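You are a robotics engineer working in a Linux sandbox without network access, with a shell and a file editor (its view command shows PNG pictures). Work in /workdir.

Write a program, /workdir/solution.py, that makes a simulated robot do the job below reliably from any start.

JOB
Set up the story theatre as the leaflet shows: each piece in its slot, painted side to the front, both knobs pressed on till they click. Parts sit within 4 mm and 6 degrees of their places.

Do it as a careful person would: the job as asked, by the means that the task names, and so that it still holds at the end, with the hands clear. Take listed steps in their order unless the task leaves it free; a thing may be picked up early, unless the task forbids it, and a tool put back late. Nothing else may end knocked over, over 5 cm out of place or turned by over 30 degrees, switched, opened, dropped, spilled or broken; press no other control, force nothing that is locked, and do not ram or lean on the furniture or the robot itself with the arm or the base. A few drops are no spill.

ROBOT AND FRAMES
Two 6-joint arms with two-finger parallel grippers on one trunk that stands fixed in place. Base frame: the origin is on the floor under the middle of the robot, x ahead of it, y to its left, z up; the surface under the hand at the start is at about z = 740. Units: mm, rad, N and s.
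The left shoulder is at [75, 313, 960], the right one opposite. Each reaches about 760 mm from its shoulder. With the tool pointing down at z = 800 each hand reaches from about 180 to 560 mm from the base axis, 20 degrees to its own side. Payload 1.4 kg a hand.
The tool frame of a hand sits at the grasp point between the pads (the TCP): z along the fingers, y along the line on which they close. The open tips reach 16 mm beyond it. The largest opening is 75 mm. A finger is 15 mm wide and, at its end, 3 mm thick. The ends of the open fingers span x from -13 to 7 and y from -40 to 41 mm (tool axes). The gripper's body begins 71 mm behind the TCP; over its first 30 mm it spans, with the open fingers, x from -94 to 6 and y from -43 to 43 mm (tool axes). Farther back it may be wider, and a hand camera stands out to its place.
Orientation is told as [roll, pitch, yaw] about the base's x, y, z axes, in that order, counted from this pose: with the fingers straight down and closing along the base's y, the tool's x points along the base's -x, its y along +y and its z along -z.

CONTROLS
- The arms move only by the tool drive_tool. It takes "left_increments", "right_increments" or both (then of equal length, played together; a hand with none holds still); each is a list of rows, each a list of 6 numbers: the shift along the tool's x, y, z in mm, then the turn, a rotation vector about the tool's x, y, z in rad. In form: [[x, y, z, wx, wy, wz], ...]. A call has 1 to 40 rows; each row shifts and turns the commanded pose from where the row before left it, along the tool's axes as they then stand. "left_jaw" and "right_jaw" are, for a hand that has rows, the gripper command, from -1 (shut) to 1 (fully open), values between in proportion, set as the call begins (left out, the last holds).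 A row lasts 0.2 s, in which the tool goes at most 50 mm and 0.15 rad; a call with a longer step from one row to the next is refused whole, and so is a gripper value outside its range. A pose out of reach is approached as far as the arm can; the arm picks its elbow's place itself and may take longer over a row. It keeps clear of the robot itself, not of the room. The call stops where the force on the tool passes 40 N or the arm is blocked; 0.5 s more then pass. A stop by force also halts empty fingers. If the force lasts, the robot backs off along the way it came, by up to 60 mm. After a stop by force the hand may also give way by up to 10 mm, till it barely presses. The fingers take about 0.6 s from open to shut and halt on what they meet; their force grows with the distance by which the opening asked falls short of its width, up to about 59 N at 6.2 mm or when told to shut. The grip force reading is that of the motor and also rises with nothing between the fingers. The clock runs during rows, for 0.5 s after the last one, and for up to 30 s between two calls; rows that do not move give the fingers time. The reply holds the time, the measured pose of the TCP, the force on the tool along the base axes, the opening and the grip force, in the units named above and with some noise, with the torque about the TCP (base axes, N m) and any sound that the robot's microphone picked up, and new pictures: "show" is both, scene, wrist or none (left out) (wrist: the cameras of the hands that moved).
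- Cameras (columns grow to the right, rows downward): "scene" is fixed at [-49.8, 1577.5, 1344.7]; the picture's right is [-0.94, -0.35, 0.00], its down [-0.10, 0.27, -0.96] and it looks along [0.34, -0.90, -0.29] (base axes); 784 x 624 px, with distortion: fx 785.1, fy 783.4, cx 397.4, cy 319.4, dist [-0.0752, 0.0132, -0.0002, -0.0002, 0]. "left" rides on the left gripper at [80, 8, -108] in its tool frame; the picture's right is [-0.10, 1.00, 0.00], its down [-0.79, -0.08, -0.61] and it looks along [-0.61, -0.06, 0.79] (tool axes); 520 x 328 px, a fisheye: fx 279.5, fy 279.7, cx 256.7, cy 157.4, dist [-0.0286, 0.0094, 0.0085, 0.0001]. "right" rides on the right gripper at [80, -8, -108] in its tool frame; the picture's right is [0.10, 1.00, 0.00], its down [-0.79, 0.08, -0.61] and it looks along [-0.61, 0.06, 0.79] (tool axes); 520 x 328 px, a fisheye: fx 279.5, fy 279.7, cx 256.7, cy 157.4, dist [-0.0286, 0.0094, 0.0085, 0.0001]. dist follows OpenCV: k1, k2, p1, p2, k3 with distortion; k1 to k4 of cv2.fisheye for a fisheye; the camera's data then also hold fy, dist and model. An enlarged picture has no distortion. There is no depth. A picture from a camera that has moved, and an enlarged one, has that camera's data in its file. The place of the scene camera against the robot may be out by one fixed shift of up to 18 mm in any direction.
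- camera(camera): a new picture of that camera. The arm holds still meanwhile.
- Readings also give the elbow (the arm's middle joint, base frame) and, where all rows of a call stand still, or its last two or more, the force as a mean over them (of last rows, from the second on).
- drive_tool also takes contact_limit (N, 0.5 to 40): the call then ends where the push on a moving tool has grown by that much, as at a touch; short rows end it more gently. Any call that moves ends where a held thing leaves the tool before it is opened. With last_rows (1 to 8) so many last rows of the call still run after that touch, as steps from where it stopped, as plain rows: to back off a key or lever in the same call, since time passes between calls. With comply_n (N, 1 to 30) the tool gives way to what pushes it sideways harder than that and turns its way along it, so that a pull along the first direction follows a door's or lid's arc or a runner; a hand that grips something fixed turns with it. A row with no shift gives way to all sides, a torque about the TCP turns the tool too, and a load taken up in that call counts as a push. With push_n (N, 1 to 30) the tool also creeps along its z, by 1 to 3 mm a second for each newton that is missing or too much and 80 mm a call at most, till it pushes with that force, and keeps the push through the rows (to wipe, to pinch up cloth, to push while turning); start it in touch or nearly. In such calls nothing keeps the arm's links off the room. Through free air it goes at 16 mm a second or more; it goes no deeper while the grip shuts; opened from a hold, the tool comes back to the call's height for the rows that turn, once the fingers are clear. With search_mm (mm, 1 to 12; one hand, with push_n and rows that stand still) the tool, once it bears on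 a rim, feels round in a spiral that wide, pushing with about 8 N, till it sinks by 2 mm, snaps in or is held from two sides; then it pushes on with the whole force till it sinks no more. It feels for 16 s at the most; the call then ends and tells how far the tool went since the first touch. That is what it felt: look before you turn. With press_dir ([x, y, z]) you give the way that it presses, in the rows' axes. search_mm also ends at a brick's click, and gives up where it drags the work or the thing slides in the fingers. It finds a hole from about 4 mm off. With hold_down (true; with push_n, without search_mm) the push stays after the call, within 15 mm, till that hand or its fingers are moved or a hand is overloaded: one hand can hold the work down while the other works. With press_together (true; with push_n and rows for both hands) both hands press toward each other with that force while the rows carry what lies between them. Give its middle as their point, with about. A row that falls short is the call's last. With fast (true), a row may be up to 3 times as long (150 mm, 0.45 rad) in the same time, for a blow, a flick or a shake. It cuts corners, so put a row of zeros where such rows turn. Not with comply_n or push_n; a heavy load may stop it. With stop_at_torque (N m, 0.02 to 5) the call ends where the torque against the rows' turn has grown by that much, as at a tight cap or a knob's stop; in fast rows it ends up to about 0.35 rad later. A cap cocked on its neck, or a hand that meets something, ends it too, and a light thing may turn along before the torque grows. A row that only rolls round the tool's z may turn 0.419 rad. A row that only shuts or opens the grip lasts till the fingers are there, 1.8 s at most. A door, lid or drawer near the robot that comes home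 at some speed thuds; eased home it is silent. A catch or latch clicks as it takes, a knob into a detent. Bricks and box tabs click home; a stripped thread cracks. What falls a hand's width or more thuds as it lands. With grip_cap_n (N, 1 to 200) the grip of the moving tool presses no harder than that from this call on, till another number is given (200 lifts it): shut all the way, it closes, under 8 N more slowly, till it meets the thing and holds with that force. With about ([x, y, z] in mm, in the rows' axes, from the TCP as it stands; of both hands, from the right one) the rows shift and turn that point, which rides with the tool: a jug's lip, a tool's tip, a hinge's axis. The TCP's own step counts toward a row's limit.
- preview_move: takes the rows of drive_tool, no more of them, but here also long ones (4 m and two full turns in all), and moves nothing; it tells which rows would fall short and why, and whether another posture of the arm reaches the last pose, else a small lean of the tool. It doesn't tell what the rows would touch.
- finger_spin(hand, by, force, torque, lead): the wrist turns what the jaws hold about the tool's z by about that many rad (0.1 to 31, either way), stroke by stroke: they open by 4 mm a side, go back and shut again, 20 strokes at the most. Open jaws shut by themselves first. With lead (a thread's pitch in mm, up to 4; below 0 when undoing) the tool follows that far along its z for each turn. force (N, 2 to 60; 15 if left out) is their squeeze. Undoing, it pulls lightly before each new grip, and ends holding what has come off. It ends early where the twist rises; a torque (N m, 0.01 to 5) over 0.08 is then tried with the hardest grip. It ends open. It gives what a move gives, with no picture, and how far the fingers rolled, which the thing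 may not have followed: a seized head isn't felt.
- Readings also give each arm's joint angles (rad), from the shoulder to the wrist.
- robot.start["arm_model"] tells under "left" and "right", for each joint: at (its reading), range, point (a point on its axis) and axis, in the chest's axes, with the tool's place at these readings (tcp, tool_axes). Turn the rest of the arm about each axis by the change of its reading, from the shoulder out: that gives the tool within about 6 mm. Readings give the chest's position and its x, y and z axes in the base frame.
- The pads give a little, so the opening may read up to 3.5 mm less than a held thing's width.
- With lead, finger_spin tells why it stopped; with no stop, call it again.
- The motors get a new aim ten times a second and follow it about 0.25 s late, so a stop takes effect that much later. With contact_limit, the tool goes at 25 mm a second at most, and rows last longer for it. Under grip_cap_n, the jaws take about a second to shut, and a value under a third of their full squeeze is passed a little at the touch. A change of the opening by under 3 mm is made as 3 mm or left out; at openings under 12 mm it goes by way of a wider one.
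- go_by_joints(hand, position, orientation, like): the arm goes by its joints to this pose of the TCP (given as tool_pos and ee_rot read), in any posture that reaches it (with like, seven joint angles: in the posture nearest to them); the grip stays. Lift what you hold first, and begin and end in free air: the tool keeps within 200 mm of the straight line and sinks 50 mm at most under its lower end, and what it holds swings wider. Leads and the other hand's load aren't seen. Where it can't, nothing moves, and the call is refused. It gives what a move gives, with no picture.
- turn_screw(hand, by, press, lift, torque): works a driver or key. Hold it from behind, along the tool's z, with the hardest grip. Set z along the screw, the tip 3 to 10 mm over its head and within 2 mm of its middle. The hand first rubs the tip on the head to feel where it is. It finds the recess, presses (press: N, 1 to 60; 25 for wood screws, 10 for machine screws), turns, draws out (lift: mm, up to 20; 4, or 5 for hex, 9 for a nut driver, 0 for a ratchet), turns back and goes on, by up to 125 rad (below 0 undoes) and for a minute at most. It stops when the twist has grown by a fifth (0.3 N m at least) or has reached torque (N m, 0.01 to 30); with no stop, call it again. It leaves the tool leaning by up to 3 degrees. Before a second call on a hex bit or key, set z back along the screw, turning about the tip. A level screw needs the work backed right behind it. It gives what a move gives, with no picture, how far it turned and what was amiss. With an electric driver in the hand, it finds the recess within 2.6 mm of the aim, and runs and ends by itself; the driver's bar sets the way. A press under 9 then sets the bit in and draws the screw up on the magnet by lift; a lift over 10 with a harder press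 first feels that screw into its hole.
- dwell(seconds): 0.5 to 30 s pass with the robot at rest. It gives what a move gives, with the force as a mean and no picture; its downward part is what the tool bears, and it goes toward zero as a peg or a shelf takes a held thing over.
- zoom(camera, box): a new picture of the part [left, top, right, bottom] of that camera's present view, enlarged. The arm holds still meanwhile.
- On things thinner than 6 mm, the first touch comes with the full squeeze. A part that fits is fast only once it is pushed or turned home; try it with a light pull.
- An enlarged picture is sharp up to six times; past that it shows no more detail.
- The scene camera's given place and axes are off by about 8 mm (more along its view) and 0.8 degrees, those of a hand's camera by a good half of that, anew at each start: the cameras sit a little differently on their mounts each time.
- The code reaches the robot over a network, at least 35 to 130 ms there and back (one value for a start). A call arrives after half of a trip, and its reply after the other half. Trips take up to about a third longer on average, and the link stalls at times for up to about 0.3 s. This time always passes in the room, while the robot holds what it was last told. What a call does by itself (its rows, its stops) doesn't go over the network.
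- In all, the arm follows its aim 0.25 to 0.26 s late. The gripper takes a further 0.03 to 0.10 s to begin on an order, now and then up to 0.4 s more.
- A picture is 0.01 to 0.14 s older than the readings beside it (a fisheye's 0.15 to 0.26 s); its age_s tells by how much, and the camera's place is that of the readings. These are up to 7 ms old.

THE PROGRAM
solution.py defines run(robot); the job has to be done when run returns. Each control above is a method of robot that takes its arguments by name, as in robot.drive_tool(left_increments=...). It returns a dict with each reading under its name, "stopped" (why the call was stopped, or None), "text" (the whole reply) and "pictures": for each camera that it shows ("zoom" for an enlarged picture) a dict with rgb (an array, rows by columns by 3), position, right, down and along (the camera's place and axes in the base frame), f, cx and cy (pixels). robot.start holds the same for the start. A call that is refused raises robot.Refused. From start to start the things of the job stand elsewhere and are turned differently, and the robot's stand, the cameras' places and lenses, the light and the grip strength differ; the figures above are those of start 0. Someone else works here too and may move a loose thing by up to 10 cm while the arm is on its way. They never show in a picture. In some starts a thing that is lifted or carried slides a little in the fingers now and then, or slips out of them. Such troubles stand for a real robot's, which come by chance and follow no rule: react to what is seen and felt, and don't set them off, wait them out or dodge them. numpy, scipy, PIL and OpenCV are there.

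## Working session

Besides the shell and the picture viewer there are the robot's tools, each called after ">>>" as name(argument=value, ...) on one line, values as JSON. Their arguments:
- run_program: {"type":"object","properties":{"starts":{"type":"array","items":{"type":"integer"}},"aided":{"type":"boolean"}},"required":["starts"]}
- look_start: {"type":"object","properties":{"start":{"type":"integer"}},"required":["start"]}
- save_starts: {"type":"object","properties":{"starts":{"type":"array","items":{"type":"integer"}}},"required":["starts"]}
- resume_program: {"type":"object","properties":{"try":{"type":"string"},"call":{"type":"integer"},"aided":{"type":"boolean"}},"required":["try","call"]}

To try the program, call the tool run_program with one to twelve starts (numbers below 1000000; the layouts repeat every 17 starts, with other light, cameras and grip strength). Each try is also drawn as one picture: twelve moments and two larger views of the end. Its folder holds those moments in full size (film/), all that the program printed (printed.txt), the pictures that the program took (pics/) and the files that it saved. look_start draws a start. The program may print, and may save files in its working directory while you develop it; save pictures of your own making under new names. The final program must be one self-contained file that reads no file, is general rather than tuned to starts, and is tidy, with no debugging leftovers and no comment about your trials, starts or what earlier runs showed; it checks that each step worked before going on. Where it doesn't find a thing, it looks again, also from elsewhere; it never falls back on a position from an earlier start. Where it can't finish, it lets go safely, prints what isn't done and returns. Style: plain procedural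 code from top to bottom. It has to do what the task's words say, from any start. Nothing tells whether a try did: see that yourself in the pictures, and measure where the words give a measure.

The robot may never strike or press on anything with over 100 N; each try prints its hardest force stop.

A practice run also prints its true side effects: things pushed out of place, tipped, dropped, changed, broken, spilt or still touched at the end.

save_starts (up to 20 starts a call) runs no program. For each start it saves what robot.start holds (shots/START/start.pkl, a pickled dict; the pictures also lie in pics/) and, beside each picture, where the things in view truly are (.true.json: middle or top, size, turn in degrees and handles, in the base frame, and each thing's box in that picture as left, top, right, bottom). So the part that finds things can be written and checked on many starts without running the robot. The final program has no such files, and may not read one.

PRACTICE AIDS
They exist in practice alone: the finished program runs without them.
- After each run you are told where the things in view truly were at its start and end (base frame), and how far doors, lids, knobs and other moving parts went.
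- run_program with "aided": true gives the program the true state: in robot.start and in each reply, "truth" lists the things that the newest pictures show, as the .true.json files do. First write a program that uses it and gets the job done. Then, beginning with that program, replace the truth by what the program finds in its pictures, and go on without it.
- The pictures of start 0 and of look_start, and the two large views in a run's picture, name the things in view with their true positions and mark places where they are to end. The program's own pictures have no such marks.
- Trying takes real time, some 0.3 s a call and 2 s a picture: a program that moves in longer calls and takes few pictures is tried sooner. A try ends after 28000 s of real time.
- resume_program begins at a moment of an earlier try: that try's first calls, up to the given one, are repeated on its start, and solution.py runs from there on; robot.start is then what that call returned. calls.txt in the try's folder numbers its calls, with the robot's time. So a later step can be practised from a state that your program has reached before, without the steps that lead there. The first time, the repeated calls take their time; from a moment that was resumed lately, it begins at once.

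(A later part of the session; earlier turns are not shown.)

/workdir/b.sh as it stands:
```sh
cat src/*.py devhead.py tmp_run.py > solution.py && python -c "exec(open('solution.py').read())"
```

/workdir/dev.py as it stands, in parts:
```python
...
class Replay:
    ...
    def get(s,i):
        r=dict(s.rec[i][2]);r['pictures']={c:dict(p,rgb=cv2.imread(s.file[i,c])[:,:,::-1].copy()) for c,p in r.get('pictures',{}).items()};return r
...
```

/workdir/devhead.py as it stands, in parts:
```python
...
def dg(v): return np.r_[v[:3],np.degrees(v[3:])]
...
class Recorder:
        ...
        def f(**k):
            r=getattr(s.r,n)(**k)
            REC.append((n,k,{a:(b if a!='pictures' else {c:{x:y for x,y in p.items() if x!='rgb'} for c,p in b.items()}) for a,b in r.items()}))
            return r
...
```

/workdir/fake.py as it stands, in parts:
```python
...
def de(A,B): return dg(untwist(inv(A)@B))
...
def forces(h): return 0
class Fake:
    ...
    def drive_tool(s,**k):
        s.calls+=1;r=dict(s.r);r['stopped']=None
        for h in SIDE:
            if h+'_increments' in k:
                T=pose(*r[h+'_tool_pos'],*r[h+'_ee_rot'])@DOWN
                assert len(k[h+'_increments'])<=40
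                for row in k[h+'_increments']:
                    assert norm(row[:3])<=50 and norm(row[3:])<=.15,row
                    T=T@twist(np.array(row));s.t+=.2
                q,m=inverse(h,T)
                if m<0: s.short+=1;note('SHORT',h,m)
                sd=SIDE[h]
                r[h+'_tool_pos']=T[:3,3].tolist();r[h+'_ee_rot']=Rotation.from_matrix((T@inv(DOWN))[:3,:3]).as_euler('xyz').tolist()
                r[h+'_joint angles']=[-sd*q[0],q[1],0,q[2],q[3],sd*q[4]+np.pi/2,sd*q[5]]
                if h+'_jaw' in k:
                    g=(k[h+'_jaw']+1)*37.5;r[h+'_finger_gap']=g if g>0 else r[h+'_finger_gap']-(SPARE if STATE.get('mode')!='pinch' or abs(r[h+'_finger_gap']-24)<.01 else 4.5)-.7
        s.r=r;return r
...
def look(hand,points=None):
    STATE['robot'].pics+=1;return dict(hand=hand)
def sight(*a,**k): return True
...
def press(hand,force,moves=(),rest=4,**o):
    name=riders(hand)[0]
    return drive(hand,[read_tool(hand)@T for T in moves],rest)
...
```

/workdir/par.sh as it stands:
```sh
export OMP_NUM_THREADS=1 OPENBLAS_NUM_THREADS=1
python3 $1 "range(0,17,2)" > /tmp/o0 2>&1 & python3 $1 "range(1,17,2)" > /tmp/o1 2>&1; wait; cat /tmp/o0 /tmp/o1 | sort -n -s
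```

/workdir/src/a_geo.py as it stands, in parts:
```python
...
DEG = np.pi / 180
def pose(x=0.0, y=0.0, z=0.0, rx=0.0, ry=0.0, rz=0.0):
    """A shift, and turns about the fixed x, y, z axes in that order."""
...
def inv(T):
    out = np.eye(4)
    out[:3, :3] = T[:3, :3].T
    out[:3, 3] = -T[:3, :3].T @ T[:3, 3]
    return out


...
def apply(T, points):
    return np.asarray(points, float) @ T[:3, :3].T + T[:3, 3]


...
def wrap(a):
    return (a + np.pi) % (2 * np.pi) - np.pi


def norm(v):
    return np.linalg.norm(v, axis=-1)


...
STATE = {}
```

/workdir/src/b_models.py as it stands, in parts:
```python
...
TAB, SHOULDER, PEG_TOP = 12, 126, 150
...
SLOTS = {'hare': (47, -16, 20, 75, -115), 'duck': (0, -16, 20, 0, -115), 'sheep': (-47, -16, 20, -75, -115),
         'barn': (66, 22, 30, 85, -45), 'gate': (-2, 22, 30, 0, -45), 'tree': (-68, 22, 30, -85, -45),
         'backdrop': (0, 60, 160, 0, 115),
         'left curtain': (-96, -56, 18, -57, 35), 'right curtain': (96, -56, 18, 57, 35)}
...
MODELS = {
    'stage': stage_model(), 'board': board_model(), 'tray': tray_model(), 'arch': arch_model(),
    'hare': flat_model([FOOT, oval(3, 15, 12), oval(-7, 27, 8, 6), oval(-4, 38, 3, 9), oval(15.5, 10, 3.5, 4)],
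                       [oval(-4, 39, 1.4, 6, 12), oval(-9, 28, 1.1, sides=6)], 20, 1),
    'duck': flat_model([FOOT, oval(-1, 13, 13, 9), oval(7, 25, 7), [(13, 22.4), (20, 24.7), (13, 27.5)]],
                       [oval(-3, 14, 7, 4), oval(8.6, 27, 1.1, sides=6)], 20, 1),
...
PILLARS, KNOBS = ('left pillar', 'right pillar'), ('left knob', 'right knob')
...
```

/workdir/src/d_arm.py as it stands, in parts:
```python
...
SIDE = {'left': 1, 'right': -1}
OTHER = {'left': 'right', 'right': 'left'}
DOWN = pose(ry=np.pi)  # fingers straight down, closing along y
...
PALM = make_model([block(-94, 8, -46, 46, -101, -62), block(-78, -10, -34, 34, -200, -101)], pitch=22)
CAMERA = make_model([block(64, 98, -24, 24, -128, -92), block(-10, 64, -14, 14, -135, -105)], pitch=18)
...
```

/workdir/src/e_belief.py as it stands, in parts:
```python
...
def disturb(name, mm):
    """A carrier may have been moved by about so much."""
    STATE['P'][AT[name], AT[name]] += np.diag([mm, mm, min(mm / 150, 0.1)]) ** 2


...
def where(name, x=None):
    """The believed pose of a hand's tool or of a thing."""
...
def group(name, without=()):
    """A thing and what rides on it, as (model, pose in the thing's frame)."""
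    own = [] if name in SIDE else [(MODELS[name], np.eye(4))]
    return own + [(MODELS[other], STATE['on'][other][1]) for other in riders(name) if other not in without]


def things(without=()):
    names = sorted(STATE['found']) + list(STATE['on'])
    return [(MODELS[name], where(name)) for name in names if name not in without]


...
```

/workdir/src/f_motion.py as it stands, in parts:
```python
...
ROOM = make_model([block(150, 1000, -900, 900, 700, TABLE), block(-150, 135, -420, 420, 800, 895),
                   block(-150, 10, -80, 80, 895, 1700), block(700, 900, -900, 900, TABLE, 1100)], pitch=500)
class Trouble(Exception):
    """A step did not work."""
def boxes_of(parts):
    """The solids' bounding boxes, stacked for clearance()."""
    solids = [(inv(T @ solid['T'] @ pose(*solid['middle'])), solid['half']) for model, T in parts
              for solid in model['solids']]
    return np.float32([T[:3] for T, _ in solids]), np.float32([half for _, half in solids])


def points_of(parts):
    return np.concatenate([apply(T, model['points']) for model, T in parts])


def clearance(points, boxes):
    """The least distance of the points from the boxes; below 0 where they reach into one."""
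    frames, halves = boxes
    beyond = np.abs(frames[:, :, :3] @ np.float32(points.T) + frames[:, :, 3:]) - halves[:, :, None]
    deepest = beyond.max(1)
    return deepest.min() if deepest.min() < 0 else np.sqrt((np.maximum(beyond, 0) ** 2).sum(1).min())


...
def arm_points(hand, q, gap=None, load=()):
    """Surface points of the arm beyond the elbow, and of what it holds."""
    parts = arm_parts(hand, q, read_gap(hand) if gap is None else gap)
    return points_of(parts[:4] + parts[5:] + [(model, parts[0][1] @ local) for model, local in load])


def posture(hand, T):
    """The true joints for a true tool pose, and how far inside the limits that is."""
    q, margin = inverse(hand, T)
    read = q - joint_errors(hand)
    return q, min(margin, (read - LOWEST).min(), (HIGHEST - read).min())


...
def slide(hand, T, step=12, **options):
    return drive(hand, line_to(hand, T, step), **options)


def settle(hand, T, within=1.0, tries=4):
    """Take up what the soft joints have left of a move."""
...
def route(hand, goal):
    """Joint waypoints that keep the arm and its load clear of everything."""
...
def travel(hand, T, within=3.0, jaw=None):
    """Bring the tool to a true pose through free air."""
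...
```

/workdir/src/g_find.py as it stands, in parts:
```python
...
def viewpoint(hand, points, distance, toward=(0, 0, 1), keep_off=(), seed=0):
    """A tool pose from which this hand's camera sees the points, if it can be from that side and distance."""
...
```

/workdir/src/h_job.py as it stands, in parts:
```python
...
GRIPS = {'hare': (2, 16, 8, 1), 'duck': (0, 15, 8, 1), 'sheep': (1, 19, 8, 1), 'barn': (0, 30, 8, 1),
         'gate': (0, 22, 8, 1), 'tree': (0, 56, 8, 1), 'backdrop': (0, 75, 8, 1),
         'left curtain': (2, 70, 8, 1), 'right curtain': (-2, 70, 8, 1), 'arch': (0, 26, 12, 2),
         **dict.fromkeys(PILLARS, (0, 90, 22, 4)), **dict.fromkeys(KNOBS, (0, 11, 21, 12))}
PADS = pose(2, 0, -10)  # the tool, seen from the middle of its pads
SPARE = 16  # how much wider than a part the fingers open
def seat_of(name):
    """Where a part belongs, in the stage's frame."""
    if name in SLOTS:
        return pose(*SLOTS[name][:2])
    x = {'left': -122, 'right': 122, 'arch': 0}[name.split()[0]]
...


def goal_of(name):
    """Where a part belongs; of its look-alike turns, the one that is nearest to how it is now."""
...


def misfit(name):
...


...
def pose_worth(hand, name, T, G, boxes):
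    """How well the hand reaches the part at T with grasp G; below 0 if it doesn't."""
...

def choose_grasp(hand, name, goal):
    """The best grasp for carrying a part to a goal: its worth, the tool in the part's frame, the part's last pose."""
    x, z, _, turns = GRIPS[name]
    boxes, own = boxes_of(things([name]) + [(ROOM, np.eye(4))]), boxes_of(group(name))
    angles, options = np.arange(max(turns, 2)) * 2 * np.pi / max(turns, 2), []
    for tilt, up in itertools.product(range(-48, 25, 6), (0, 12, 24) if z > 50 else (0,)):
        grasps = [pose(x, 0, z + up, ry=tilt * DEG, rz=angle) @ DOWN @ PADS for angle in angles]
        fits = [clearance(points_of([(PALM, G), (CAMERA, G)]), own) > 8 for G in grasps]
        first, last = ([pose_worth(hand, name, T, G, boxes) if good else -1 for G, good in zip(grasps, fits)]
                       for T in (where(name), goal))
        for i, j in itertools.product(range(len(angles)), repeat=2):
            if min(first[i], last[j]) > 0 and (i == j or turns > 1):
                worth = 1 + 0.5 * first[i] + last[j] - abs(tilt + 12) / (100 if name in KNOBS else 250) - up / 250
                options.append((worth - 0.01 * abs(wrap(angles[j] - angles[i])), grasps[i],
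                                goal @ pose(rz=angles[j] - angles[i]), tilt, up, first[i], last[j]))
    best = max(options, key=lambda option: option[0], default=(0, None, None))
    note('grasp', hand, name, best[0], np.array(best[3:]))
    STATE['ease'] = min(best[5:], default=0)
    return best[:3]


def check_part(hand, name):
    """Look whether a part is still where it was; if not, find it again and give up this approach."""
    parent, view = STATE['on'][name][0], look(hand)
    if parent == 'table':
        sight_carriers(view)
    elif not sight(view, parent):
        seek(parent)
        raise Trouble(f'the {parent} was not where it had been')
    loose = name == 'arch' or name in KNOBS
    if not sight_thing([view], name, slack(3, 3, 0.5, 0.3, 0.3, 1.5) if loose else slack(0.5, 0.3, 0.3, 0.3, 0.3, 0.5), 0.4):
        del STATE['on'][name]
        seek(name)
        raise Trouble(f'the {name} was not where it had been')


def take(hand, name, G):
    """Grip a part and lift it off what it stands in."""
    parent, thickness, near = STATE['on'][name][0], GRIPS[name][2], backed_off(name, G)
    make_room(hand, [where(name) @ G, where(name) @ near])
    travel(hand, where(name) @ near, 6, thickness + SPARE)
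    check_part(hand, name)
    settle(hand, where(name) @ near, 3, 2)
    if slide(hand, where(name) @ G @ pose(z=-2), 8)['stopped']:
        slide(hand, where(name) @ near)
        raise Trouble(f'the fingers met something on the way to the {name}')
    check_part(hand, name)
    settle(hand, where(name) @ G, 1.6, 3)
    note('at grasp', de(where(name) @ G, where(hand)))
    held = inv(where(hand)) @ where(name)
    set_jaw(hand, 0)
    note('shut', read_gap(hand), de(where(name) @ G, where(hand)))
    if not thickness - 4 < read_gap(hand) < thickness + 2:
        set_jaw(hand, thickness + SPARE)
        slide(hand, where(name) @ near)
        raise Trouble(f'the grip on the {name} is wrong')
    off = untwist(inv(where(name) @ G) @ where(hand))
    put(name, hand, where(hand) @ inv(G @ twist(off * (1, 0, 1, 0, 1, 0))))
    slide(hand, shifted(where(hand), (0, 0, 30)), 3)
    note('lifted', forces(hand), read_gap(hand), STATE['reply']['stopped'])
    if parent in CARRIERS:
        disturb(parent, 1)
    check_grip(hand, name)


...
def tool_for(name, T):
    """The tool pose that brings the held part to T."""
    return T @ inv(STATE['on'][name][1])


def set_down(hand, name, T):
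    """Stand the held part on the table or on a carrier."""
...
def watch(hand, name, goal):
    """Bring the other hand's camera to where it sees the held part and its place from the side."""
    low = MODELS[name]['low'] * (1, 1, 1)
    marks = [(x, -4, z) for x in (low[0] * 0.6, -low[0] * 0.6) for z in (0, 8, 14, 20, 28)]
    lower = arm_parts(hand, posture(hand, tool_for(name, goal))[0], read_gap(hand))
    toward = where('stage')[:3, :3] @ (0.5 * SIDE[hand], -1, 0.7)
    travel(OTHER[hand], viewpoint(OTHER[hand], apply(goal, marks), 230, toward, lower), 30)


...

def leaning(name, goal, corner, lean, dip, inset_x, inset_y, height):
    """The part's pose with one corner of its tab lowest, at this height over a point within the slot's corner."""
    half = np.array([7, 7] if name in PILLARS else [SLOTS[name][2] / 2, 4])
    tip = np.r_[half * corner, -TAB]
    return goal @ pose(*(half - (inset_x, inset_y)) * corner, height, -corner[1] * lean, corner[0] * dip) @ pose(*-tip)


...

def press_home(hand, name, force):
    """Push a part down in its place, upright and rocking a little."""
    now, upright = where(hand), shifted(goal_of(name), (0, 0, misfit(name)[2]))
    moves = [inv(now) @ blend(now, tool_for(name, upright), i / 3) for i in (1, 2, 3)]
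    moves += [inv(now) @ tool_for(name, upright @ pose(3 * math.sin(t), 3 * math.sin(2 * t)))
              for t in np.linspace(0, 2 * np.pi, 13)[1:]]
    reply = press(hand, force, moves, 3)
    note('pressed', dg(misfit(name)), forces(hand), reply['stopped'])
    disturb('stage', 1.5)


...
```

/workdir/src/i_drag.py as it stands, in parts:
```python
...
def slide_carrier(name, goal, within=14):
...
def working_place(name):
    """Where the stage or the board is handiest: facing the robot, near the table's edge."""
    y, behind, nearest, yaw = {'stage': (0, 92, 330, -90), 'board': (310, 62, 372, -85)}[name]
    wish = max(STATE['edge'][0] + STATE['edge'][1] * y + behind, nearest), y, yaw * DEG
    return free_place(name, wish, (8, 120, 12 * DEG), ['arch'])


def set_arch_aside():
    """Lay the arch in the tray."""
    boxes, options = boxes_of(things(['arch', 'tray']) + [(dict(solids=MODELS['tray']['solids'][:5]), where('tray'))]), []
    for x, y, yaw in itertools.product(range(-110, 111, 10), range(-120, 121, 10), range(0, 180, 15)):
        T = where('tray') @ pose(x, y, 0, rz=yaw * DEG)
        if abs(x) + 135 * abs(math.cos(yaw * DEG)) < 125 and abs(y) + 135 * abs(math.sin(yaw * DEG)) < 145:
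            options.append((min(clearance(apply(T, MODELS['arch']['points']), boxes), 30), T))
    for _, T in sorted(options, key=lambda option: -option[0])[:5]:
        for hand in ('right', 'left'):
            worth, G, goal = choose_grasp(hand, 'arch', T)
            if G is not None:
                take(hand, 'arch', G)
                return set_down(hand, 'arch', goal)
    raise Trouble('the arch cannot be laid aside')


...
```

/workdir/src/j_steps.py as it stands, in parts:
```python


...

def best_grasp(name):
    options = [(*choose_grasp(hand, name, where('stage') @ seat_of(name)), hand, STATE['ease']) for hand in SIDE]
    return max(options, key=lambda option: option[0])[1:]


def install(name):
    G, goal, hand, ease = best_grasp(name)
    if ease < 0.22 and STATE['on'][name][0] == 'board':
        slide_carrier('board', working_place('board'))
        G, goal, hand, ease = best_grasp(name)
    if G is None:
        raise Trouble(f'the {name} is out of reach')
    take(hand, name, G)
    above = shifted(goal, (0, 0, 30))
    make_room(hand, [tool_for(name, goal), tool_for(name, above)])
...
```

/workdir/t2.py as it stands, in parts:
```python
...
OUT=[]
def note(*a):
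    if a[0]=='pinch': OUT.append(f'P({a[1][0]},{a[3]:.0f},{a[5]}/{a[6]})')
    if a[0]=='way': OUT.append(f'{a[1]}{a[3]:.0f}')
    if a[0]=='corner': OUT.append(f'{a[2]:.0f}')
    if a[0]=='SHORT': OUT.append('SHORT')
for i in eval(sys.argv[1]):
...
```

```bash
cd /workdir && python3 - <<'E'
s=open('src/h_job.py').read()
a=s.index('def choose_grasp');b=s.index('def check_part')
s=s[:a]+'''def choose_grasp(hand, name, goal, seating=False):
    """The best grasp for carrying a part to a goal; its worth is 0 if there is none."""
    x, z, _, turns = GRIPS[name]
    boxes, own = boxes_of(things([name]) + [(ROOM, np.eye(4))]), boxes_of(group(name))
    angles, options = np.arange(max(turns, 2)) * 2 * np.pi / max(turns, 2), []
    for tilt, up in itertools.product(range(-48, 25, 6), (0, 12, 24) if z > 50 else (0,)):
        grasps = [pose(x, 0, z + up, ry=tilt * DEG, rz=angle) @ DOWN @ PADS for angle in angles]
        fits = [clearance(points_of([(PALM, G), (CAMERA, G)]), own) > 8 for G in grasps]
        first, last = ([pose_worth(hand, name, T, G, boxes) if good else -1 for G, good in zip(grasps, fits)]
                       for T in (where(name), goal))
        for j in np.flatnonzero(np.array(last) > 0) if seating and name in TABS else ():
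            last[j] = min(last[j], max(corners_to_lead(hand, name, goal, grasps[j]), default=[-1])[0])
        for i, j in itertools.product(range(len(angles)), repeat=2):
            if min(first[i], last[j]) > 0 and (i == j or turns > 1):
                turn = wrap(angles[j] - angles[i])
                worth = 1 + 0.5 * first[i] + last[j] - abs(tilt + 12) / (100 if name in KNOBS else 250) - up / 250
                options.append(dict(worth=worth - 0.01 * abs(turn), hand=hand, G=grasps[i], goal=goal @ pose(rz=turn),
                                    first=first[i], last=last[j], tilt=tilt, up=up))
    best = max(options, key=lambda option: option['worth'], default=dict(worth=0, first=0, last=0))
    note('grasp', hand, name, [round(best.get(k, 0), 2) for k in ('worth', 'tilt', 'up', 'first', 'last')])
    return best


'''+s[b:]
a=s.index('def leaning');b=s.index('def press_home')
s=s[:a]+'''def leaning(name, goal, corner, lean, dip, inset_x, inset_y, height=0.0):
    """The part's pose with one corner of its tab lowest, at this height over a point within the slot's corner."""
    half = np.array(TABS[name]) / 2
    tip = np.r_[half * corner, -TAB]
    return goal @ pose(*(half - (inset_x, inset_y)) * corner, height, -corner[1] * lean, corner[0] * dip) @ pose(*-tip)


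def corners_to_lead(hand, name, goal, G):
    """Ways to tilt a part over its slot that have room and are in reach: worth, corner, lean and dip."""
    boxes, options = boxes_of(things([name, 'stage']) + [(ROOM, np.eye(4))]), []
    for corner, size in itertools.product(itertools.product((1, -1), repeat=2), (1, 0.7)):
        dip, lean = size * np.arctan(np.array([3.2 if name in SLOTS else 2.6, 2.6]) / TABS[name])
        q, margin = posture(hand, leaning(name, goal, corner, lean, dip, -8, -8) @ G)
        if margin > 0.05:
            room = clearance(arm_points(hand, q, GRIPS[name][2], [(MODELS[name], inv(G))]), boxes)
            options += [(size * (min(margin, 0.35) + min(room, 25) / 250), corner, lean, dip)] * int(room > 6)
    return sorted(options, reverse=True)


def insert_tab(hand, name, attempt):
    """Set a corner of the tab into the slot, slide it against the slot's end and then its side, and stand it up."""
    options = corners_to_lead(hand, name, goal_of(name), inv(STATE['on'][name][1]))
    if not options:
        raise Trouble(f'no room to tilt the {name}')
    _, corner, lean, dip = options[attempt // 2 % len(options)]

    def tool(*key):
        return tool_for(name, leaning(name, goal_of(name), corner, *key))

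    slide(hand, tool(lean, dip, 3.5, 3.5, 9), 8)
    sight(look(hand), 'stage')
    slide(hand, tool(lean, dip, 3.5, 3.5, 3), 4)
    settle(hand, tool(lean, dip, 3.5, 3.5, 3), 1.2, 2)
    note('corner', corner, lean / DEG, de(leaning(name, goal_of(name), corner, lean, dip, 3.5, 3.5, 3), where(name)))
    give = (9 + 2 * attempt) * (norm(apply(STATE['on'][name][1], (0, 0, -TAB)) - (-44, 0, -166)) / 200) ** 2
    keys = [(lean, dip, 3.5, 3.5), (lean, dip, 3.5, 3.5), (lean, dip, -give, 3.5), (lean, 0, -give, 3.5),
            (lean, 0, -give / 3, -give), (0, 0, 0, -give / 2), (0, 0, 0, 0)]
    for a, b, rows in zip(np.array(keys), np.array(keys[1:]), (8, 8, 8, 8, 12, 4)):
        moves = [inv(tool(*a)) @ tool(*(a + (b - a) * i / rows)) for i in range(1, rows + 1)]
        reply = press(hand, 1.5, moves, 1)
        tip = np.r_[np.array(TABS[name]) / 2 * corner, -TAB]
        note(' key', (apply(inv(goal_of(name)) @ where(name), tip) - tip - (0, 0, 12)) * (-corner[0], -corner[1], 1), dg(misfit(name))[3:], forces(hand), reply['stopped'])
    disturb('stage', 3)


'''+s[b:]
s=s.replace("PADS = pose","TABS = {**{name: (slot[2], 8) for name, slot in SLOTS.items()}, **dict.fromkeys(PILLARS, (14, 14))}\nPADS = pose")
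s=s.replace('''    travel(OTHER[hand], viewpoint(OTHER[hand], apply(goal, marks), 230, toward, lower), 30)
''','''    for seed in range(3):
        T = viewpoint(OTHER[hand], apply(goal, marks), 230 + 60 * seed, toward, lower, seed)
        if route(OTHER[hand], posture(OTHER[hand], T)[0]):
            return travel(OTHER[hand], T, 30)
''')
open('src/h_job.py','w').write(s)
s=open('src/i_drag.py').read()
s=s.replace('''            worth, G, goal = choose_grasp(hand, 'arch', T)
            if G is not None:
                take(hand, 'arch', G)
                return set_down(hand, 'arch', goal)''','''            grasp = choose_grasp(hand, 'arch', T)
            if grasp['worth']:
                take(hand, 'arch', grasp['G'])
                return set_down(hand, 'arch', grasp['goal'])''')
open('src/i_drag.py','w').write(s)
s=open('src/j_steps.py').read()
a=s.index('def best_grasp');b=s.index("    take(hand")
s=s[:a]+'''def best_grasp(name):
    goal = where('stage') @ seat_of(name)
    return max((choose_grasp(hand, name, goal, True) for hand in SIDE), key=lambda grasp: grasp['worth'])


def install(name):
    grasp = best_grasp(name)
    if grasp['first'] < 0.22 and STATE['on'][name][0] == 'board':
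        slide_carrier('board', working_place('board'))
        grasp = best_grasp(name)
    if not grasp['worth']:
        raise Trouble(f'the {name} is out of reach')
    hand, G, goal = grasp['hand'], grasp['G'], grasp['goal']
'''+s[b:]
open('src/j_steps.py','w').write(s)
s=open('fake.py').read()
s=s.replace("note('SHORT',h,m)","note('SHORT',h,m,q,[f.name for f in traceback.extract_stack()][-6:-3])")
open('fake.py','w').write(s)
s=open('t2.py').read()
s=s.replace("OUT.append('SHORT')","OUT.append('SHORT'+str((round(a[2],2),a[3],a[4])))").replace("    if a[0]=='corner'","    if a[0]=='grasp' and a[3][0]: OUT.append(f'{a[1][0]}{a[3][1]}/{a[3][4]*100:.0f}')\n    if a[0]=='corner'")
open('t2.py','w').write(s)
E
sh par.sh t2.py
```

```text
0 r-36/45 stage25 P(l,58,23/23) [372.  -0. -90.] ha l-12/44 r-48/42 18 du l6/44 18 sh l12/44 18 ba l-12/39 r-48/44 18 ga l-12/39 18 tr l-6/40 board25 P(l,62,13/13) l-6/40 18 ba l-24/16 13 lecu l-12/44 18 ricu l-12/44 18 board24 P(l,62,13/13) [-2.  0.  2.] lepi r-24/41 11 ripi r-24/41 11 | 266 82 539 13
1 stage22 P(l,30,27/27) [330. -89. -89.] ha l-18/44 r-12/44 18 du l-12/44 r-18/43 18 sh l-12/44 r-36/44 18 ba l-24/39 r-12/43 18 ga l-18/44 r-30/43 18 tr l-12/42 18 ba l-42/44 18 lecu l-12/44 18 ricu l-24/44 18 [0. 0. 0.] lepi r-12/41 11 ripi r-12/41 11 | 237 70 500 12
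2 r-12/45 stage25 P(l,58,22/22) [332.  38. -90.] ha l-12/44 18 du l-12/44 18 sh l-12/44 18 ba l-12/44 18 ga l-12/44 18 tr l-12/44 18 ba board25 P(l,62,13/13) l-18/30 13 lecu l-6/44 18 ricu l-12/44 18 board22 P(l,62,13/13) [-5. -0. -5.] lepi r-30/41 11 ripi r-18/41 11 | 261 82 513 13
3 stage22 P(r,30,26/26) [330.  31. -90.] ha l-6/44 r-48/40 18 du l12/43 18 sh board25 P(l,8,8/8) l6/44 18 ba l-12/44 r-42/44 18 ga l-12/44 18 tr l-6/43 18 ba l-18/30 13 lecu l-6/44 18 ricu l-12/44 18 board25 P(l,62,8/8) [ 0. -0.  0.] lepi r-30/41 11 ripi r-12/41 11 | 253 78 520 17
4 r-12/45 stage15 P(r,30,28/28) [372. -66. -90.] ha l-18/44 r-48/42 18 du l-12/44 18 sh l-12/44 18 ba l-24/37 18 ga l-12/38 18 tr l-12/40 18 ba board24 P(l,62,17/17) l-36/11 13 SHORT(np.float64(-0.06), array([-0.57,  1.28,  0.24,  1.41, -0.63, -0.85]), ['fit_tab', 'insert_tab', 'press']) lecu l-12/44 18 ricu l-24/44 18 board15 P(l,62,15/15) [-25.  -8. -16.] lepi r-24/41 11 ripi r-24/41 11 | 262 82 522 12
5 stage38 P(r,30,41/41) [341.   0. -90.] ha l-12/44 r-42/42 18 du l-12/44 18 sh l6/44 18 ba l-18/43 r-48/44 18 ga l-12/44 18 tr l-12/44 18 ba board30 P(l,62,8/8) l-24/31 13 lecu l-12/44 18 ricu l-12/44 18 board30 P(l,62,8/8) [0. 0. 0.] lepi r-24/41 11 ripi r-18/41 11 | 249 78 504 12
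6 stage22 P(l,30,36/36) [330. -25. -90.] ha l-12/44 r-30/43 18 du l-12/44 r-48/40 18 sh l-6/44 18 ba l-12/39 r-42/44 18 ga l-12/44 18 tr l-12/44 18 ba board25 P(l,62,12/12) l-24/31 13 lecu l-12/44 18 ricu l-12/44 18 board25 P(l,62,12/12) [ 0.  0. -0.] lepi r-18/41 11 ripi r-12/41 11 | 252 78 501 14
7 stage14 P(r,30,35/35) [330.  48. -89.] ha l-12/44 r-48/42 18 du l-12/44 18 sh l-6/44 18 ba l-12/44 18 ga l-12/44 18 tr l-6/44 18 ba l-12/25 board24 P(l,62,8/8) l-24/38 18 lecu l-6/44 18 ricu l-12/44 18 board24 P(l,62,8/8) [-0.  0. -0.] lepi r-30/41 11 ripi r-12/41 11 | 250 78 502 13
8 r-12/45 stage9 P(r,30,41/41) [386. -34. -89.] ha l-12/44 r-30/43 18 du l-12/44 r-48/40 18 sh l0/44 18 ba l-24/39 r-42/44 18 ga l-12/38 18 tr l-6/40 18 ba board22 P(l,62,15/15) l-36/13 13 SHORT(np.float64(-0.06), array([-0.5 ,  1.28,  0.24,  1.45, -0.64, -0.92]), ['fit_tab', 'insert_tab', 'press']) lecu l-12/44 18 ricu l-18/44 18 board22 P(l,62,14/14) [-5.  3.  6.] lepi r-18/41 11 ripi r-18/41 11 | 262 82 529 14
9 r-36/45 stage24 P(r,52,35/35) [345.  53. -89.] ha l-12/44 18 du l12/43 18 sh l18/44 board25 P(l,8,13/13) l12/44 18 ba l-12/44 r-48/44 18 ga l-12/44 18 tr l-12/44 l-12/44 18 ba l-18/28 13 lecu l-6/44 18 ricu l-12/44 18 board25 P(l,62,13/13) [ 0. -0.  0.] lepi r-36/41 11 ripi r-18/41 11 | 263 82 555 15
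10 stage21 P(l,30,37/37) [330.  86. -90.] ha l12/44 board25 P(l,8,10/10) l-12/44 r-48/41 18 du l0/44 18 sh l24/44 18 ba l-12/44 18 ga l-6/44 18 tr l18/40 18 ba l-12/27 13 lecu l6/44 18 ricu l-12/44 18 board25 P(l,62,10/10) [-0.  0.  0.] lepi r-42/41 11 ripi r-12/41 11 | 253 78 533 16
11 board25 P(l,8,5/5) stage-0 P(l,58,40/40) [412. 103. -86.] ha l-12/44 18 du l-12/44 18 sh l6/44 18 ba l-12/39 18 ga l-18/44 18 tr l-12/40 18 ba board2 P(l,62,16/16) l6/11 13 SHORT(np.float64(-0.01), array([-0.25,  1.1 ,  0.67,  1.55, -0.17,  1.89]), ['fit_tab', 'insert_tab', 'press']) lecu l0/44 18 ricu l-12/44 18 board-8 P(l,62,17/17) [-14.  18.  -6.] lepi r-48/41 11 SHORT(np.float64(-0.06), array([1.04, 1.31, 0.24, 1.03, 0.36, 0.51]), ['fit_tab', 'insert_tab', 'press']) ripi r-24/41 11 | 262 82 531 14
12 stage19 P(r,30,50/50) [417. -43. -90.] ha l-18/44 r-42/42 18 du l-12/44 r-48/40 18 sh l-12/44 18 ba l-30/39 18 ga l-18/38 18 tr l-12/40 18 ba board24 P(l,62,15/15) XXX the backdrop is out of reach | 138 44 269 6
13 stage22 P(l,30,38/38) [330. -56. -91.] ha l-12/44 r-18/44 18 du l-12/44 r-36/41 18 sh l-12/44 r-48/44 18 ba l-18/39 r-24/44 18 ga l-12/43 r-42/39 18 tr l-12/42 18 ba l-24/21 13 lecu l-12/44 18 ricu l-18/44 18 [0. 0. 0.] lepi r-12/41 11 ripi r-12/41 11 | 238 70 490 15
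14 stage14 P(l,30,26/26) [330.   8. -90.] ha l-12/44 r-36/42 18 du l-6/44 r-48/40 18 sh l18/44 18 ba l-18/44 r-42/44 18 ga l-12/44 18 tr l-12/44 board25 P(l,62,11/11) l-12/44 18 ba l-18/28 13 lecu l-12/44 18 ricu l-12/44 18 board25 P(l,62,11/11) [ 0.  0. -0.] lepi r-24/41 11 ripi r-12/41 11 | 253 78 510 14
15 stage20 P(l,30,54/54) [382.  10. -90.] ha l-12/44 18 du l6/44 18 sh l6/44 board25 P(l,8,15/15) l-6/44 18 ba l-12/39 r-36/44 18 ga l-18/44 18 tr l-6/40 18 ba l-24/13 13 SHORT(np.float64(-0.06), array([-0.51,  1.3 ,  0.24,  1.58, -0.47, -1.01]), ['fit_tab', 'insert_tab', 'press']) lecu l-12/44 18 ricu l-12/44 18 board25 P(l,62,15/15) [-0. -0. -0.] lepi r-30/41 11 ripi r-18/41 11 | 255 78 535 15
16 stage14 P(l,30,52/52) [342.  70. -89.] ha l-12/44 18 du l0/44 18 sh l18/44 18 ba l-12/44 18 ga l-6/44 18 tr l-6/41 board25 P(l,62,12/12) l18/40 18 ba l-18/30 13 lecu l0/44 18 ricu l-12/44 18 board25 P(l,62,12/12) [-0. -0. -0.] lepi r-36/41 11 ripi r-24/41 11 | 250 78 515 13
```

```bash
cd /workdir && python3 - <<'E'
s=open('src/h_job.py').read()
s=s.replace('''    for tilt, up in itertools.product(range(-48, 25, 6), (0, 12, 24) if z > 50 else (0,)):
        grasps = [pose(x, 0, z + up,''','''    for tilt, up, aside in itertools.product(range(-48, 25, 6), (0, 12, 24) if z > 50 else (0,),
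                                             (0, -30, -55, 30, 55) if name == 'backdrop' else (0,)):
        grasps = [pose(x + aside, 0, z + up,''')
s=s.replace('''                options.append(dict(worth=worth - 0.01 * abs(turn), hand=hand, G=grasps[i], goal=goal @ pose(rz=turn),
                                    first=first[i], last=last[j], tilt=tilt, up=up))''','''                options.append(dict(worth=worth - 0.01 * abs(turn) - abs(aside) / 500, hand=hand, G=grasps[i],
                                    goal=goal @ pose(rz=turn), first=first[i], last=last[j], tilt=tilt, up=up+aside/100))''')
open('src/h_job.py','w').write(s)
s=open('src/i_drag.py').read()
s=s.replace("(0, 92, 330, -90)","(0, 82, 330, -90)")
open('src/i_drag.py','w').write(s)
E
python3 t2.py "[4,8,11,12,15]" | cut -c1-900; sh b.sh
```

```text
4 r-12/45 stage17 P(r,30,28/28) [362. -66. -90.] ha l-12/42 r-48/42 18 du l-12/44 18 sh l-12/44 18 ba l-24/39 18 ga l-12/38 18 tr l-12/40 18 ba board24 P(l,62,17/17) l-30/22 13 lecu l-12/44 18 ricu l-24/44 18 board15 P(l,62,15/15) [-25.  -8. -16.] lepi r-24/41 11 ripi r-24/41 11 | 264 82 529 13
8 r-12/45 stage9 P(r,30,40/40) [376. -34. -89.] ha l-12/44 r-30/43 18 du l-12/44 r-48/40 18 sh l0/44 18 ba l-18/39 r-42/44 18 ga l-12/38 18 tr l-6/40 18 ba board23 P(l,62,15/15) l-30/24 13 lecu l-12/44 18 ricu l-18/44 18 board22 P(l,62,14/14) [-5.  3.  6.] lepi r-18/41 11 ripi r-18/41 11 | 261 82 524 13
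11 board25 P(l,8,5/5) stage-1 P(l,58,41/41) [402. 102. -86.] ha l-12/44 18 du l-12/44 18 sh l6/44 18 ba l-18/42 18 ga l-12/42 18 tr l-12/40 18 ba board2 P(l,62,16/16) l-18/15 13 lecu l0/44 18 ricu l-12/44 18 board-9 P(l,62,17/17) [-14.  17.  -6.] lepi r-48/41 11 ripi r-24/41 11 | 262 82 521 15
12 stage19 P(r,30,50/50) [407. -43. -90.] ha l-18/44 r-42/42 18 du l-12/44 r-48/40 18 sh l-12/44 18 ba l-30/39 18 ga l-12/38 18 tr l-12/40 18 ba board24 P(l,62,15/15) XXX the backdrop is out of reach | 137 44 269 7
15 stage19 P(l,30,55/55) [372.  10. -90.] ha l-12/44 18 du l6/44 18 sh l6/44 board25 P(l,8,15/15) l-6/44 18 ba l-12/39 r-36/44 18 ga l-12/41 18 tr l-6/40 18 ba l-24/19 13 lecu l-12/44 18 ricu l-12/44 18 board25 P(l,62,15/15) [ 0.  0. -0.] lepi r-24/40 11 SHORT(np.float64(-0.06), array([1.08, 1.26, 0.24, 1.44, 0.11, 0.48]), ['fit_tab', 'insert_tab', 'press']) ripi r-18/41 11 | 255 78 535 14
```

>>> run_program(starts=[8,11,16])

```text
start 8: the program ran to its end; ended at 311 s after 155 calls; force stops 0; side effects: none; picture: runs/014_start8/film.png
truly, at the start (base frame, mm): theatre stage middle [570.0, -38.0, 751.0], turned 179.0 degrees; toy sheep middle [385.0, 347.0, 767.0], turned -97.0 degrees; toy duck middle [376.0, 269.0, 766.0], turned -97.0 degrees; toy hare middle [367.0, 195.0, 773.0], turned -97.0 degrees; apple tree middle [456.0, 346.0, 797.0], turned -97.0 degrees; meadow gate middle [446.0, 262.0, 774.0], turned -97.0 degrees; toy barn middle [436.0, 178.0, 788.0], turned -97.0 degrees; meadow backdrop middle [605.0, 243.0, 812.0], turned -97.0 degrees; left stage curtain middle [531.0, 302.0, 810.0], turned -97.0 degrees; right stage curtain middle [519.0, 203.0, 810.0], turned -97.0 degrees; stage arch middle [388.0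, -40.0, 760.0], turned 91.0 degrees; stage pillar middle [550.0, -324.0, 829.0], turned -89.0 degrees; stage pillar middle [551.0, -404.0, 829.0], turned -89.0 degrees; round knob middle [410.0, -325.0, 757.0], turned -89.0 degrees; round knob middle [425.0, -410.0, 757.0], turned 40.0 degrees; theatre tray middle [480.0, -330.0, 750.0], turned -89.0 degrees
truly, at the end (base frame, mm): theatre stage middle [377.0, -34.0, 751.0], turned -93.0 degrees; toy sheep middle [385.0, 347.0, 767.0], turned -97.0 degrees; toy duck middle [361.0, -34.0, 772.0], turned -93.0 degrees; toy hare middle [359.0, -81.0, 779.0], turned -93.0 degrees; apple tree middle [456.0, 346.0, 797.0], turned -97.0 degrees; meadow gate middle [446.0, 262.0, 774.0], turned -97.0 degrees; toy barn middle [436.0, 178.0, 788.0], turned -97.0 degrees; meadow backdrop middle [605.0, 243.0, 812.0], turned -97.0 degrees; left stage curtain middle [531.0, 302.0, 810.0], turned -97.0 degrees; stage arch middle [475.0, -263.0, 766.0], turned 0.0 degrees; stage pillar middle [550.0, -324.0, 829.0], turned -89.0 degrees; stage pillar middle [551.0, -404.0, 829.0], turned -89.0 degrees; round knob middle [410.0, -325.0, 757.0], turned -89.0 degrees; round knob middle [425.0, -410.0, 757.0], turned 40.0 degrees; scenery board middle [491.0, 257.0, 748.0], turned -97.0 degrees; theatre tray middle [480.0, -330.0, 750.0], turned -89.0 degrees
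1.7  3.3] None
[115]  key [ 1.85  5.95 -1.53] [17.89 -3.82  0.7 ] [-4.7  4.7  5.1] None
[116]  key [ 0.8  -0.12 -2.14] [18.37 -2.07 -0.41] [-0.8  1.4  1.8] None
[117]  key [ 0.54  0.78 -9.2 ] [-0.32 -2.77  0.35] [-8.   7.   1.4] None
[118]  key [ -0.4    1.47 -10.98] [-1.76 -2.7   0.42] [-8.8  7.1  3.7] None
[119] pressed [-0.81  1.18 -0.97 -0.34  0.15 -0.2 ] [-7.1   6.41 13.85] None
[121] sight l stage 0.99
[121] sight rz stage 0.95
[121] thing hare 0.93 [-0.05 -0.01  0.09  0.02  0.01  0.2 ]
[121] measured hare [-0.03  0.26  0.09 -0.31  0.09 -0.08]
[122] opened [ 0.36  2.33  3.83 -0.67 -0.05 -0.05]
[125] sight l stage 0.99
[125] thing hare 0.88 [-0.18 -0.1   0.11 -0.13 -0.16 -0.19]
[125] placed hare [-0.22  0.16  0.21 -0.43 -0.06 -0.27]
[125] checkpoint hare
[125] grasp left duck [np.float64(1.66), -12, 0.0, np.float32(0.44), np.float32(0.44)]
[125] grasp right duck [np.float64(1.42), -48, 0.0, np.float32(0.32), np.float32(0.4)]
[128] sight l board 0.91
[128] thing duck 0.85 [-0.02  0.01 -0.03 -0.08  0.01  0.09]
[131] sight l board 0.92
[131] thing duck 0.84 [ 0.03  0.    0.08 -0.    0.02  0.03]
[132] at grasp [-1.07  0.15 -0.05  0.03 -0.13  0.33]
[133] shut 7.5 [-0.96  0.18 -0.16 -0.   -0.12  0.22]
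[134] lifted [ 1.67  0.25 -3.39] 7.5 None
[139] sight l stage 1.0
[139] sight rz stage 0.98
[139] thing duck 0.73 [-0.36 -0.35 -0.38  0.27  1.18  0.04]
[139] measured duck [ 0.43 -0.25 29.43 -0.04  0.81  0.02]
[139] checkpoint above duck
[141] sight l stage 0.98
[143] corner (-1, 1) 18.0 [-0.72 -0.9  -0.28 -0.34  0.08  0.17]
[144]  key [ 3.79  4.54 -1.97] [-18.29  -9.13  -1.34] [-2.03  1.35  2.91] None
[145]  key [ 1.34  4.41 -1.51] [-18.27 -11.63  -1.57] [ 6.3 -7.4  3.9] None
[146]  key [-0.62  5.41 -1.91] [-19.15  -2.48  -1.3 ] [-3.2  3.5  5. ] None
[147]  key [-1.19  0.5  -3.12] [-20.77  -0.82  -0.6 ] [-1.1 -1.5  3.6] None
[148]  key [  1.22   0.02 -10.14] [-1.83  1.02 -1.09] [ 5.7 -6.3  0.4] None
[149]  key [  1.61   0.92 -11.04] [-1.31  0.91 -1.27] [ 1.1 -0.8  3.2] None
[150] pressed [ 0.2   0.38 -0.28  0.54 -0.09 -0.29] [-4.55  4.7   7.95] None
[152] sight l stage 1.0
[152] sight rz stage 0.97
[152] thing duck 0.9 [ 0.06 -0.38  0.13 -0.13 -0.28  0.46]
[152] measured duck [-0.54  0.27  0.21  0.45 -0.31  0.24]
[153] opened [ 0.94 -1.27  2.52  0.18  0.38 -0.11]
[155] sight l stage 0.95
[155] thing duck 0.84 [ 0.02 -0.16  0.01 -0.5  -0.05 -0.41]
[155] placed duck [-0.52  0.11  0.22 -0.04 -0.36 -0.17]
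[155] checkpoint duck
calls 155 sim 310.4 real 342 cpu 11

start 11: the program ran to its end; ended at 13 s after 8 calls; force stops 0; side effects: none; picture: runs/014_start11/film.png
truly, at the start (base frame, mm): theatre stage middle [546.0, 81.0, 751.0], turned -8.0 degrees; toy sheep middle [398.0, 417.0, 767.0], turned -84.0 degrees; toy duck middle [406.0, 339.0, 766.0], turned -84.0 degrees; toy hare middle [414.0, 265.0, 773.0], turned -84.0 degrees; apple tree middle [467.0, 432.0, 797.0], turned -84.0 degrees; meadow gate middle [476.0, 348.0, 774.0], turned -84.0 degrees; toy barn middle [484.0, 263.0, 788.0], turned -84.0 degrees; meadow backdrop middle [635.0, 364.0, 812.0], turned -84.0 degrees; left stage curtain middle [550.0, 405.0, 810.0], turned -84.0 degrees; right stage curtain middle [560.0, 306.0, 810.0], turned -84.0 degrees; stage arch middle [550.0, -130.0, 766.0], turned -14.0 degrees; stage pillar middle [599.0, -220.0, 829.0], turned -104.0 degrees; stage pillar middle [580.0, -297.0, 829.0], turned -104.0 degrees; round knob middle [464.0, -186.0, 757.0], turned -104.0 degrees; round knob middle [444.0, -264.0, 757.0], turned -104.0 degrees; scenery board middle [521.0, 352.0, 748.0], turned -84.0 degrees
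truly, at the end (base frame, mm): theatre stage middle [546.0, 81.0, 751.0], turned -8.0 degrees; toy sheep middle [398.0, 417.0, 767.0], turned -84.0 degrees; toy duck middle [406.0, 339.0, 766.0], turned -84.0 degrees; toy hare middle [414.0, 265.0, 773.0], turned -84.0 degrees; apple tree middle [467.0, 432.0, 797.0], turned -84.0 degrees; meadow gate middle [476.0, 348.0, 774.0], turned -84.0 degrees; toy barn middle [484.0, 263.0, 788.0], turned -84.0 degrees; meadow backdrop middle [635.0, 364.0, 812.0], turned -84.0 degrees; left stage curtain middle [550.0, 405.0, 810.0], turned -84.0 degrees; right stage curtain middle [560.0, 306.0, 810.0], turned -84.0 degrees; stage arch middle [550.0, -130.0, 766.0], turned -14.0 degrees; stage pillar middle [599.0, -220.0, 829.0], turned -104.0 degrees; stage pillar middle [580.0, -297.0, 829.0], turned -104.0 degrees; round knob middle [464.0, -186.0, 757.0], turned -104.0 degrees; round knob middle [444.0, -264.0, 757.0], turned -104.0 degrees; scenery board middle [521.0, 352.0, 748.0], turned -84.0 degrees
[1] fingers l left 0.93
[2] fingers r right 0.94
[4] find l board [0.36, 0.47, 0.94, 0.39]
[4] find l stage [0.41, 0.98]
[6] sight l board 0.98
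[6] sight l stage 0.98
[8] sight l board 0.91
[8] sight l stage 1.0
Traceback (most recent call last):
  File "solution.py", line 1629, in dev_run
    try: body(Recorder(robot))
         ~~~~^^^^^^^^^^^^^^^^^
  File "solution.py", line 1643, in body
    start_belief(robot);survey();checkpoint('survey')
                        ~~~~~~^^
  File "solution.py", line 1111, in survey
    travel(hand, T, 30)
    ~~~~~~^^^^^^^^^^^^^
  File "solution.py", line 908, in travel
    raise Trouble(f'the {hand} hand has no clear way')
<run_path>.Trouble: the left hand has no clear way

calls 8 sim 13.1 real 14 cpu 2

start 16: the program ran to its end; ended at 204 s after 99 calls; force stops 0; side effects: none; picture: runs/014_start16/film.png
truly, at the start (base frame, mm): theatre stage middle [356.0, 142.0, 751.0], turned 90.0 degrees; toy sheep middle [321.0, 507.0, 767.0], turned -81.0 degrees; toy duck middle [333.0, 430.0, 766.0], turned -81.0 degrees; toy hare middle [345.0, 356.0, 773.0], turned -81.0 degrees; apple tree middle [389.0, 526.0, 797.0], turned -81.0 degrees; meadow gate middle [402.0, 442.0, 774.0], turned -81.0 degrees; toy barn middle [415.0, 358.0, 788.0], turned -81.0 degrees; meadow backdrop middle [560.0, 466.0, 812.0], turned -81.0 degrees; left stage curtain middle [474.0, 503.0, 810.0], turned -81.0 degrees; right stage curtain middle [489.0, 405.0, 810.0], turned -81.0 degrees; stage arch middle [484.0, -140.0, 766.0], turned 8.0 degrees; stage pillar middle [563.0, -205.0, 829.0], turned -82.0 degrees; stage pillar middle [573.0, -284.0, 829.0], turned -82.0 degrees; round knob middle [424.0, -224.0, 757.0], turned -82.0 degrees; round knob middle [435.0, -303.0, 757.0], turned -82.0 degrees; scenery board middle [447.0, 449.0, 748.0], turned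 -81.0 degrees
truly, at the end (base frame, mm): theatre stage middle [336.0, 68.0, 751.0], turned -87.0 degrees; toy sheep middle [321.0, 507.0, 767.0], turned -81.0 degrees; toy duck middle [320.0, 66.0, 772.0], turned -87.0 degrees; toy hare middle [323.0, 19.0, 779.0], turned -87.0 degrees; apple tree middle [389.0, 526.0, 797.0], turned -81.0 degrees; meadow gate middle [402.0, 442.0, 774.0], turned -81.0 degrees; toy barn middle [415.0, 358.0, 788.0], turned -81.0 degrees; meadow backdrop middle [560.0, 466.0, 812.0], turned -81.0 degrees; left stage curtain middle [474.0, 503.0, 810.0], turned -81.0 degrees; right stage curtain middle [489.0, 405.0, 810.0], turned -81.0 degrees; stage arch middle [484.0, -140.0, 766.0], turned 8.0 degrees; stage pillar middle [563.0, -205.0, 829.0], turned -82.0 degrees; stage pillar middle [573.0, -284.0, 829.0], turned -82.0 degrees; round knob middle [424.0, -224.0, 757.0], turned -82.0 degrees; round knob middle [435.0, -303.0, 757.0], turned -82.0 degrees; theatre tray middle [494.0, -219.0, 750.0], turned -82.0 degrees
55] [-2.96  1.91  2.06] None
[58]  key [-2.48  5.43 -2.18] [-18.78  10.19   1.13] [-4.8  7.3  4.5] None
[59]  key [-2.94  4.86 -1.45] [-18.25   1.56   0.58] [1.3 0.1 4.2] None
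[60]  key [-0.73 -0.33 -3.08] [-19.95   0.41   0.7 ] [-8.4  4.8  2.9] None
[61]  key [ -1.86  -0.45 -10.26] [-1.45 -0.59 -0.29] [ 4.8 -4.8 -1.5] None
[62]  key [ -2.     0.26 -11.09] [-0.54 -0.45 -0.19] [ 3.9 -3.7  3.7] None
[63] pressed [ 1.6  -0.36  0.22  0.09 -0.42  0.35] [-3.11  3.27  8.73] None
[65] sight l stage 0.97
[65] sight rz stage 0.94
[65] thing hare 0.96 [-0.09  0.16  0.46 -0.06 -0.27 -0.02]
[65] measured hare [-0.23  0.14  0.15  0.1  -0.39  0.36]
[66] opened [-0.86  0.17 -0.9  -0.1  -0.23  0.05]
[68] sight l stage 0.95
[68] thing hare 0.98 [-0.14 -0.01  0.2  -0.39  0.   -0.08]
[68] placed hare [-0.37  0.13  0.35 -0.29 -0.39  0.29]
[68] checkpoint hare
[68] grasp left duck [np.float64(1.6), 0, 0.0, np.float64(0.41), np.float32(0.44)]
[68] grasp right duck [0, 0, 0, 0, 0]
[71] sight l board 0.93
[71] thing duck 0.98 [-0.12 -0.09 -0.03 -0.09 -0.    0.04]
[74] sight l board 0.92
[74] thing duck 0.85 [ 0.01 -0.02 -0.04  0.02 -0.    0.  ]
[75] at grasp [-0.82  0.45 -0.02 -0.11 -0.25  0.38]
[76] shut 7.3 [-0.6   0.39 -0.02 -0.11 -0.25  0.38]
[77] lifted [ 0.42  0.71 -3.88] 7.3 None
[82] sight l stage 0.96
[82] sight rz stage 0.96
[82] thing duck 0.85 [ 1.06  0.07 -0.64 -0.09  0.74  0.2 ]
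[82] measured duck [-2.38  2.88 26.71  0.37  1.82  0.04]
[82] checkpoint above duck
[84] sight l stage 0.97
[87] corner (-1, 1) 18.0 [ 0.93 -0.13 -0.36 -0.12 -0.12 -0.43]
[88]  key [ 5.96  2.82 -1.7 ] [-17.94  -9.32  -1.85] [-2.94  2.35  1.98] None
[89]  key [ 2.19  2.62 -2.58] [-17.97 -11.22  -1.41] [ 6.  -5.6  5.6] None
[90]  key [-0.37  2.83 -4.36] [-18.52  -2.33  -0.75] [ 2.2 -0.7  6. ] None
[91]  key [-1.36  0.03 -4.13] [-20.47  -0.47  -0.01] [-7.4  2.2  1.8] None
[92]  key [  1.45  -0.71 -11.13] [-1.5  -0.03 -0.52] [ 4.4 -4.8  0.3] None
[93]  key [  1.64  -0.04 -11.55] [-0.51 -0.12 -0.61] [ 4.3 -5.2  2.5] None
[94] pressed [ 0.03  1.01 -0.64  0.44 -0.08  0.27] [-4.23  2.79  7.67] None
[96] sight l stage 0.98
[96] sight rz stage 0.93
[96] thing duck 0.91 [-0.14 -0.28  0.75 -0.06  0.19  0.22]
[96] measured duck [-0.37  0.05  0.05  0.42  0.3   0.31]
[97] opened [-0.29 -0.05  2.01 -0.11 -0.   -0.  ]
[99] sight l stage 0.94
[99] thing duck 0.94 [-0.06 -0.11  0.16 -0.75 -0.33 -0.16]
[99] placed duck [-0.43 -0.06  0.22 -0.33 -0.04  0.15]
[99] checkpoint duck
calls 99 sim 203.3 real 233 cpu 10
```

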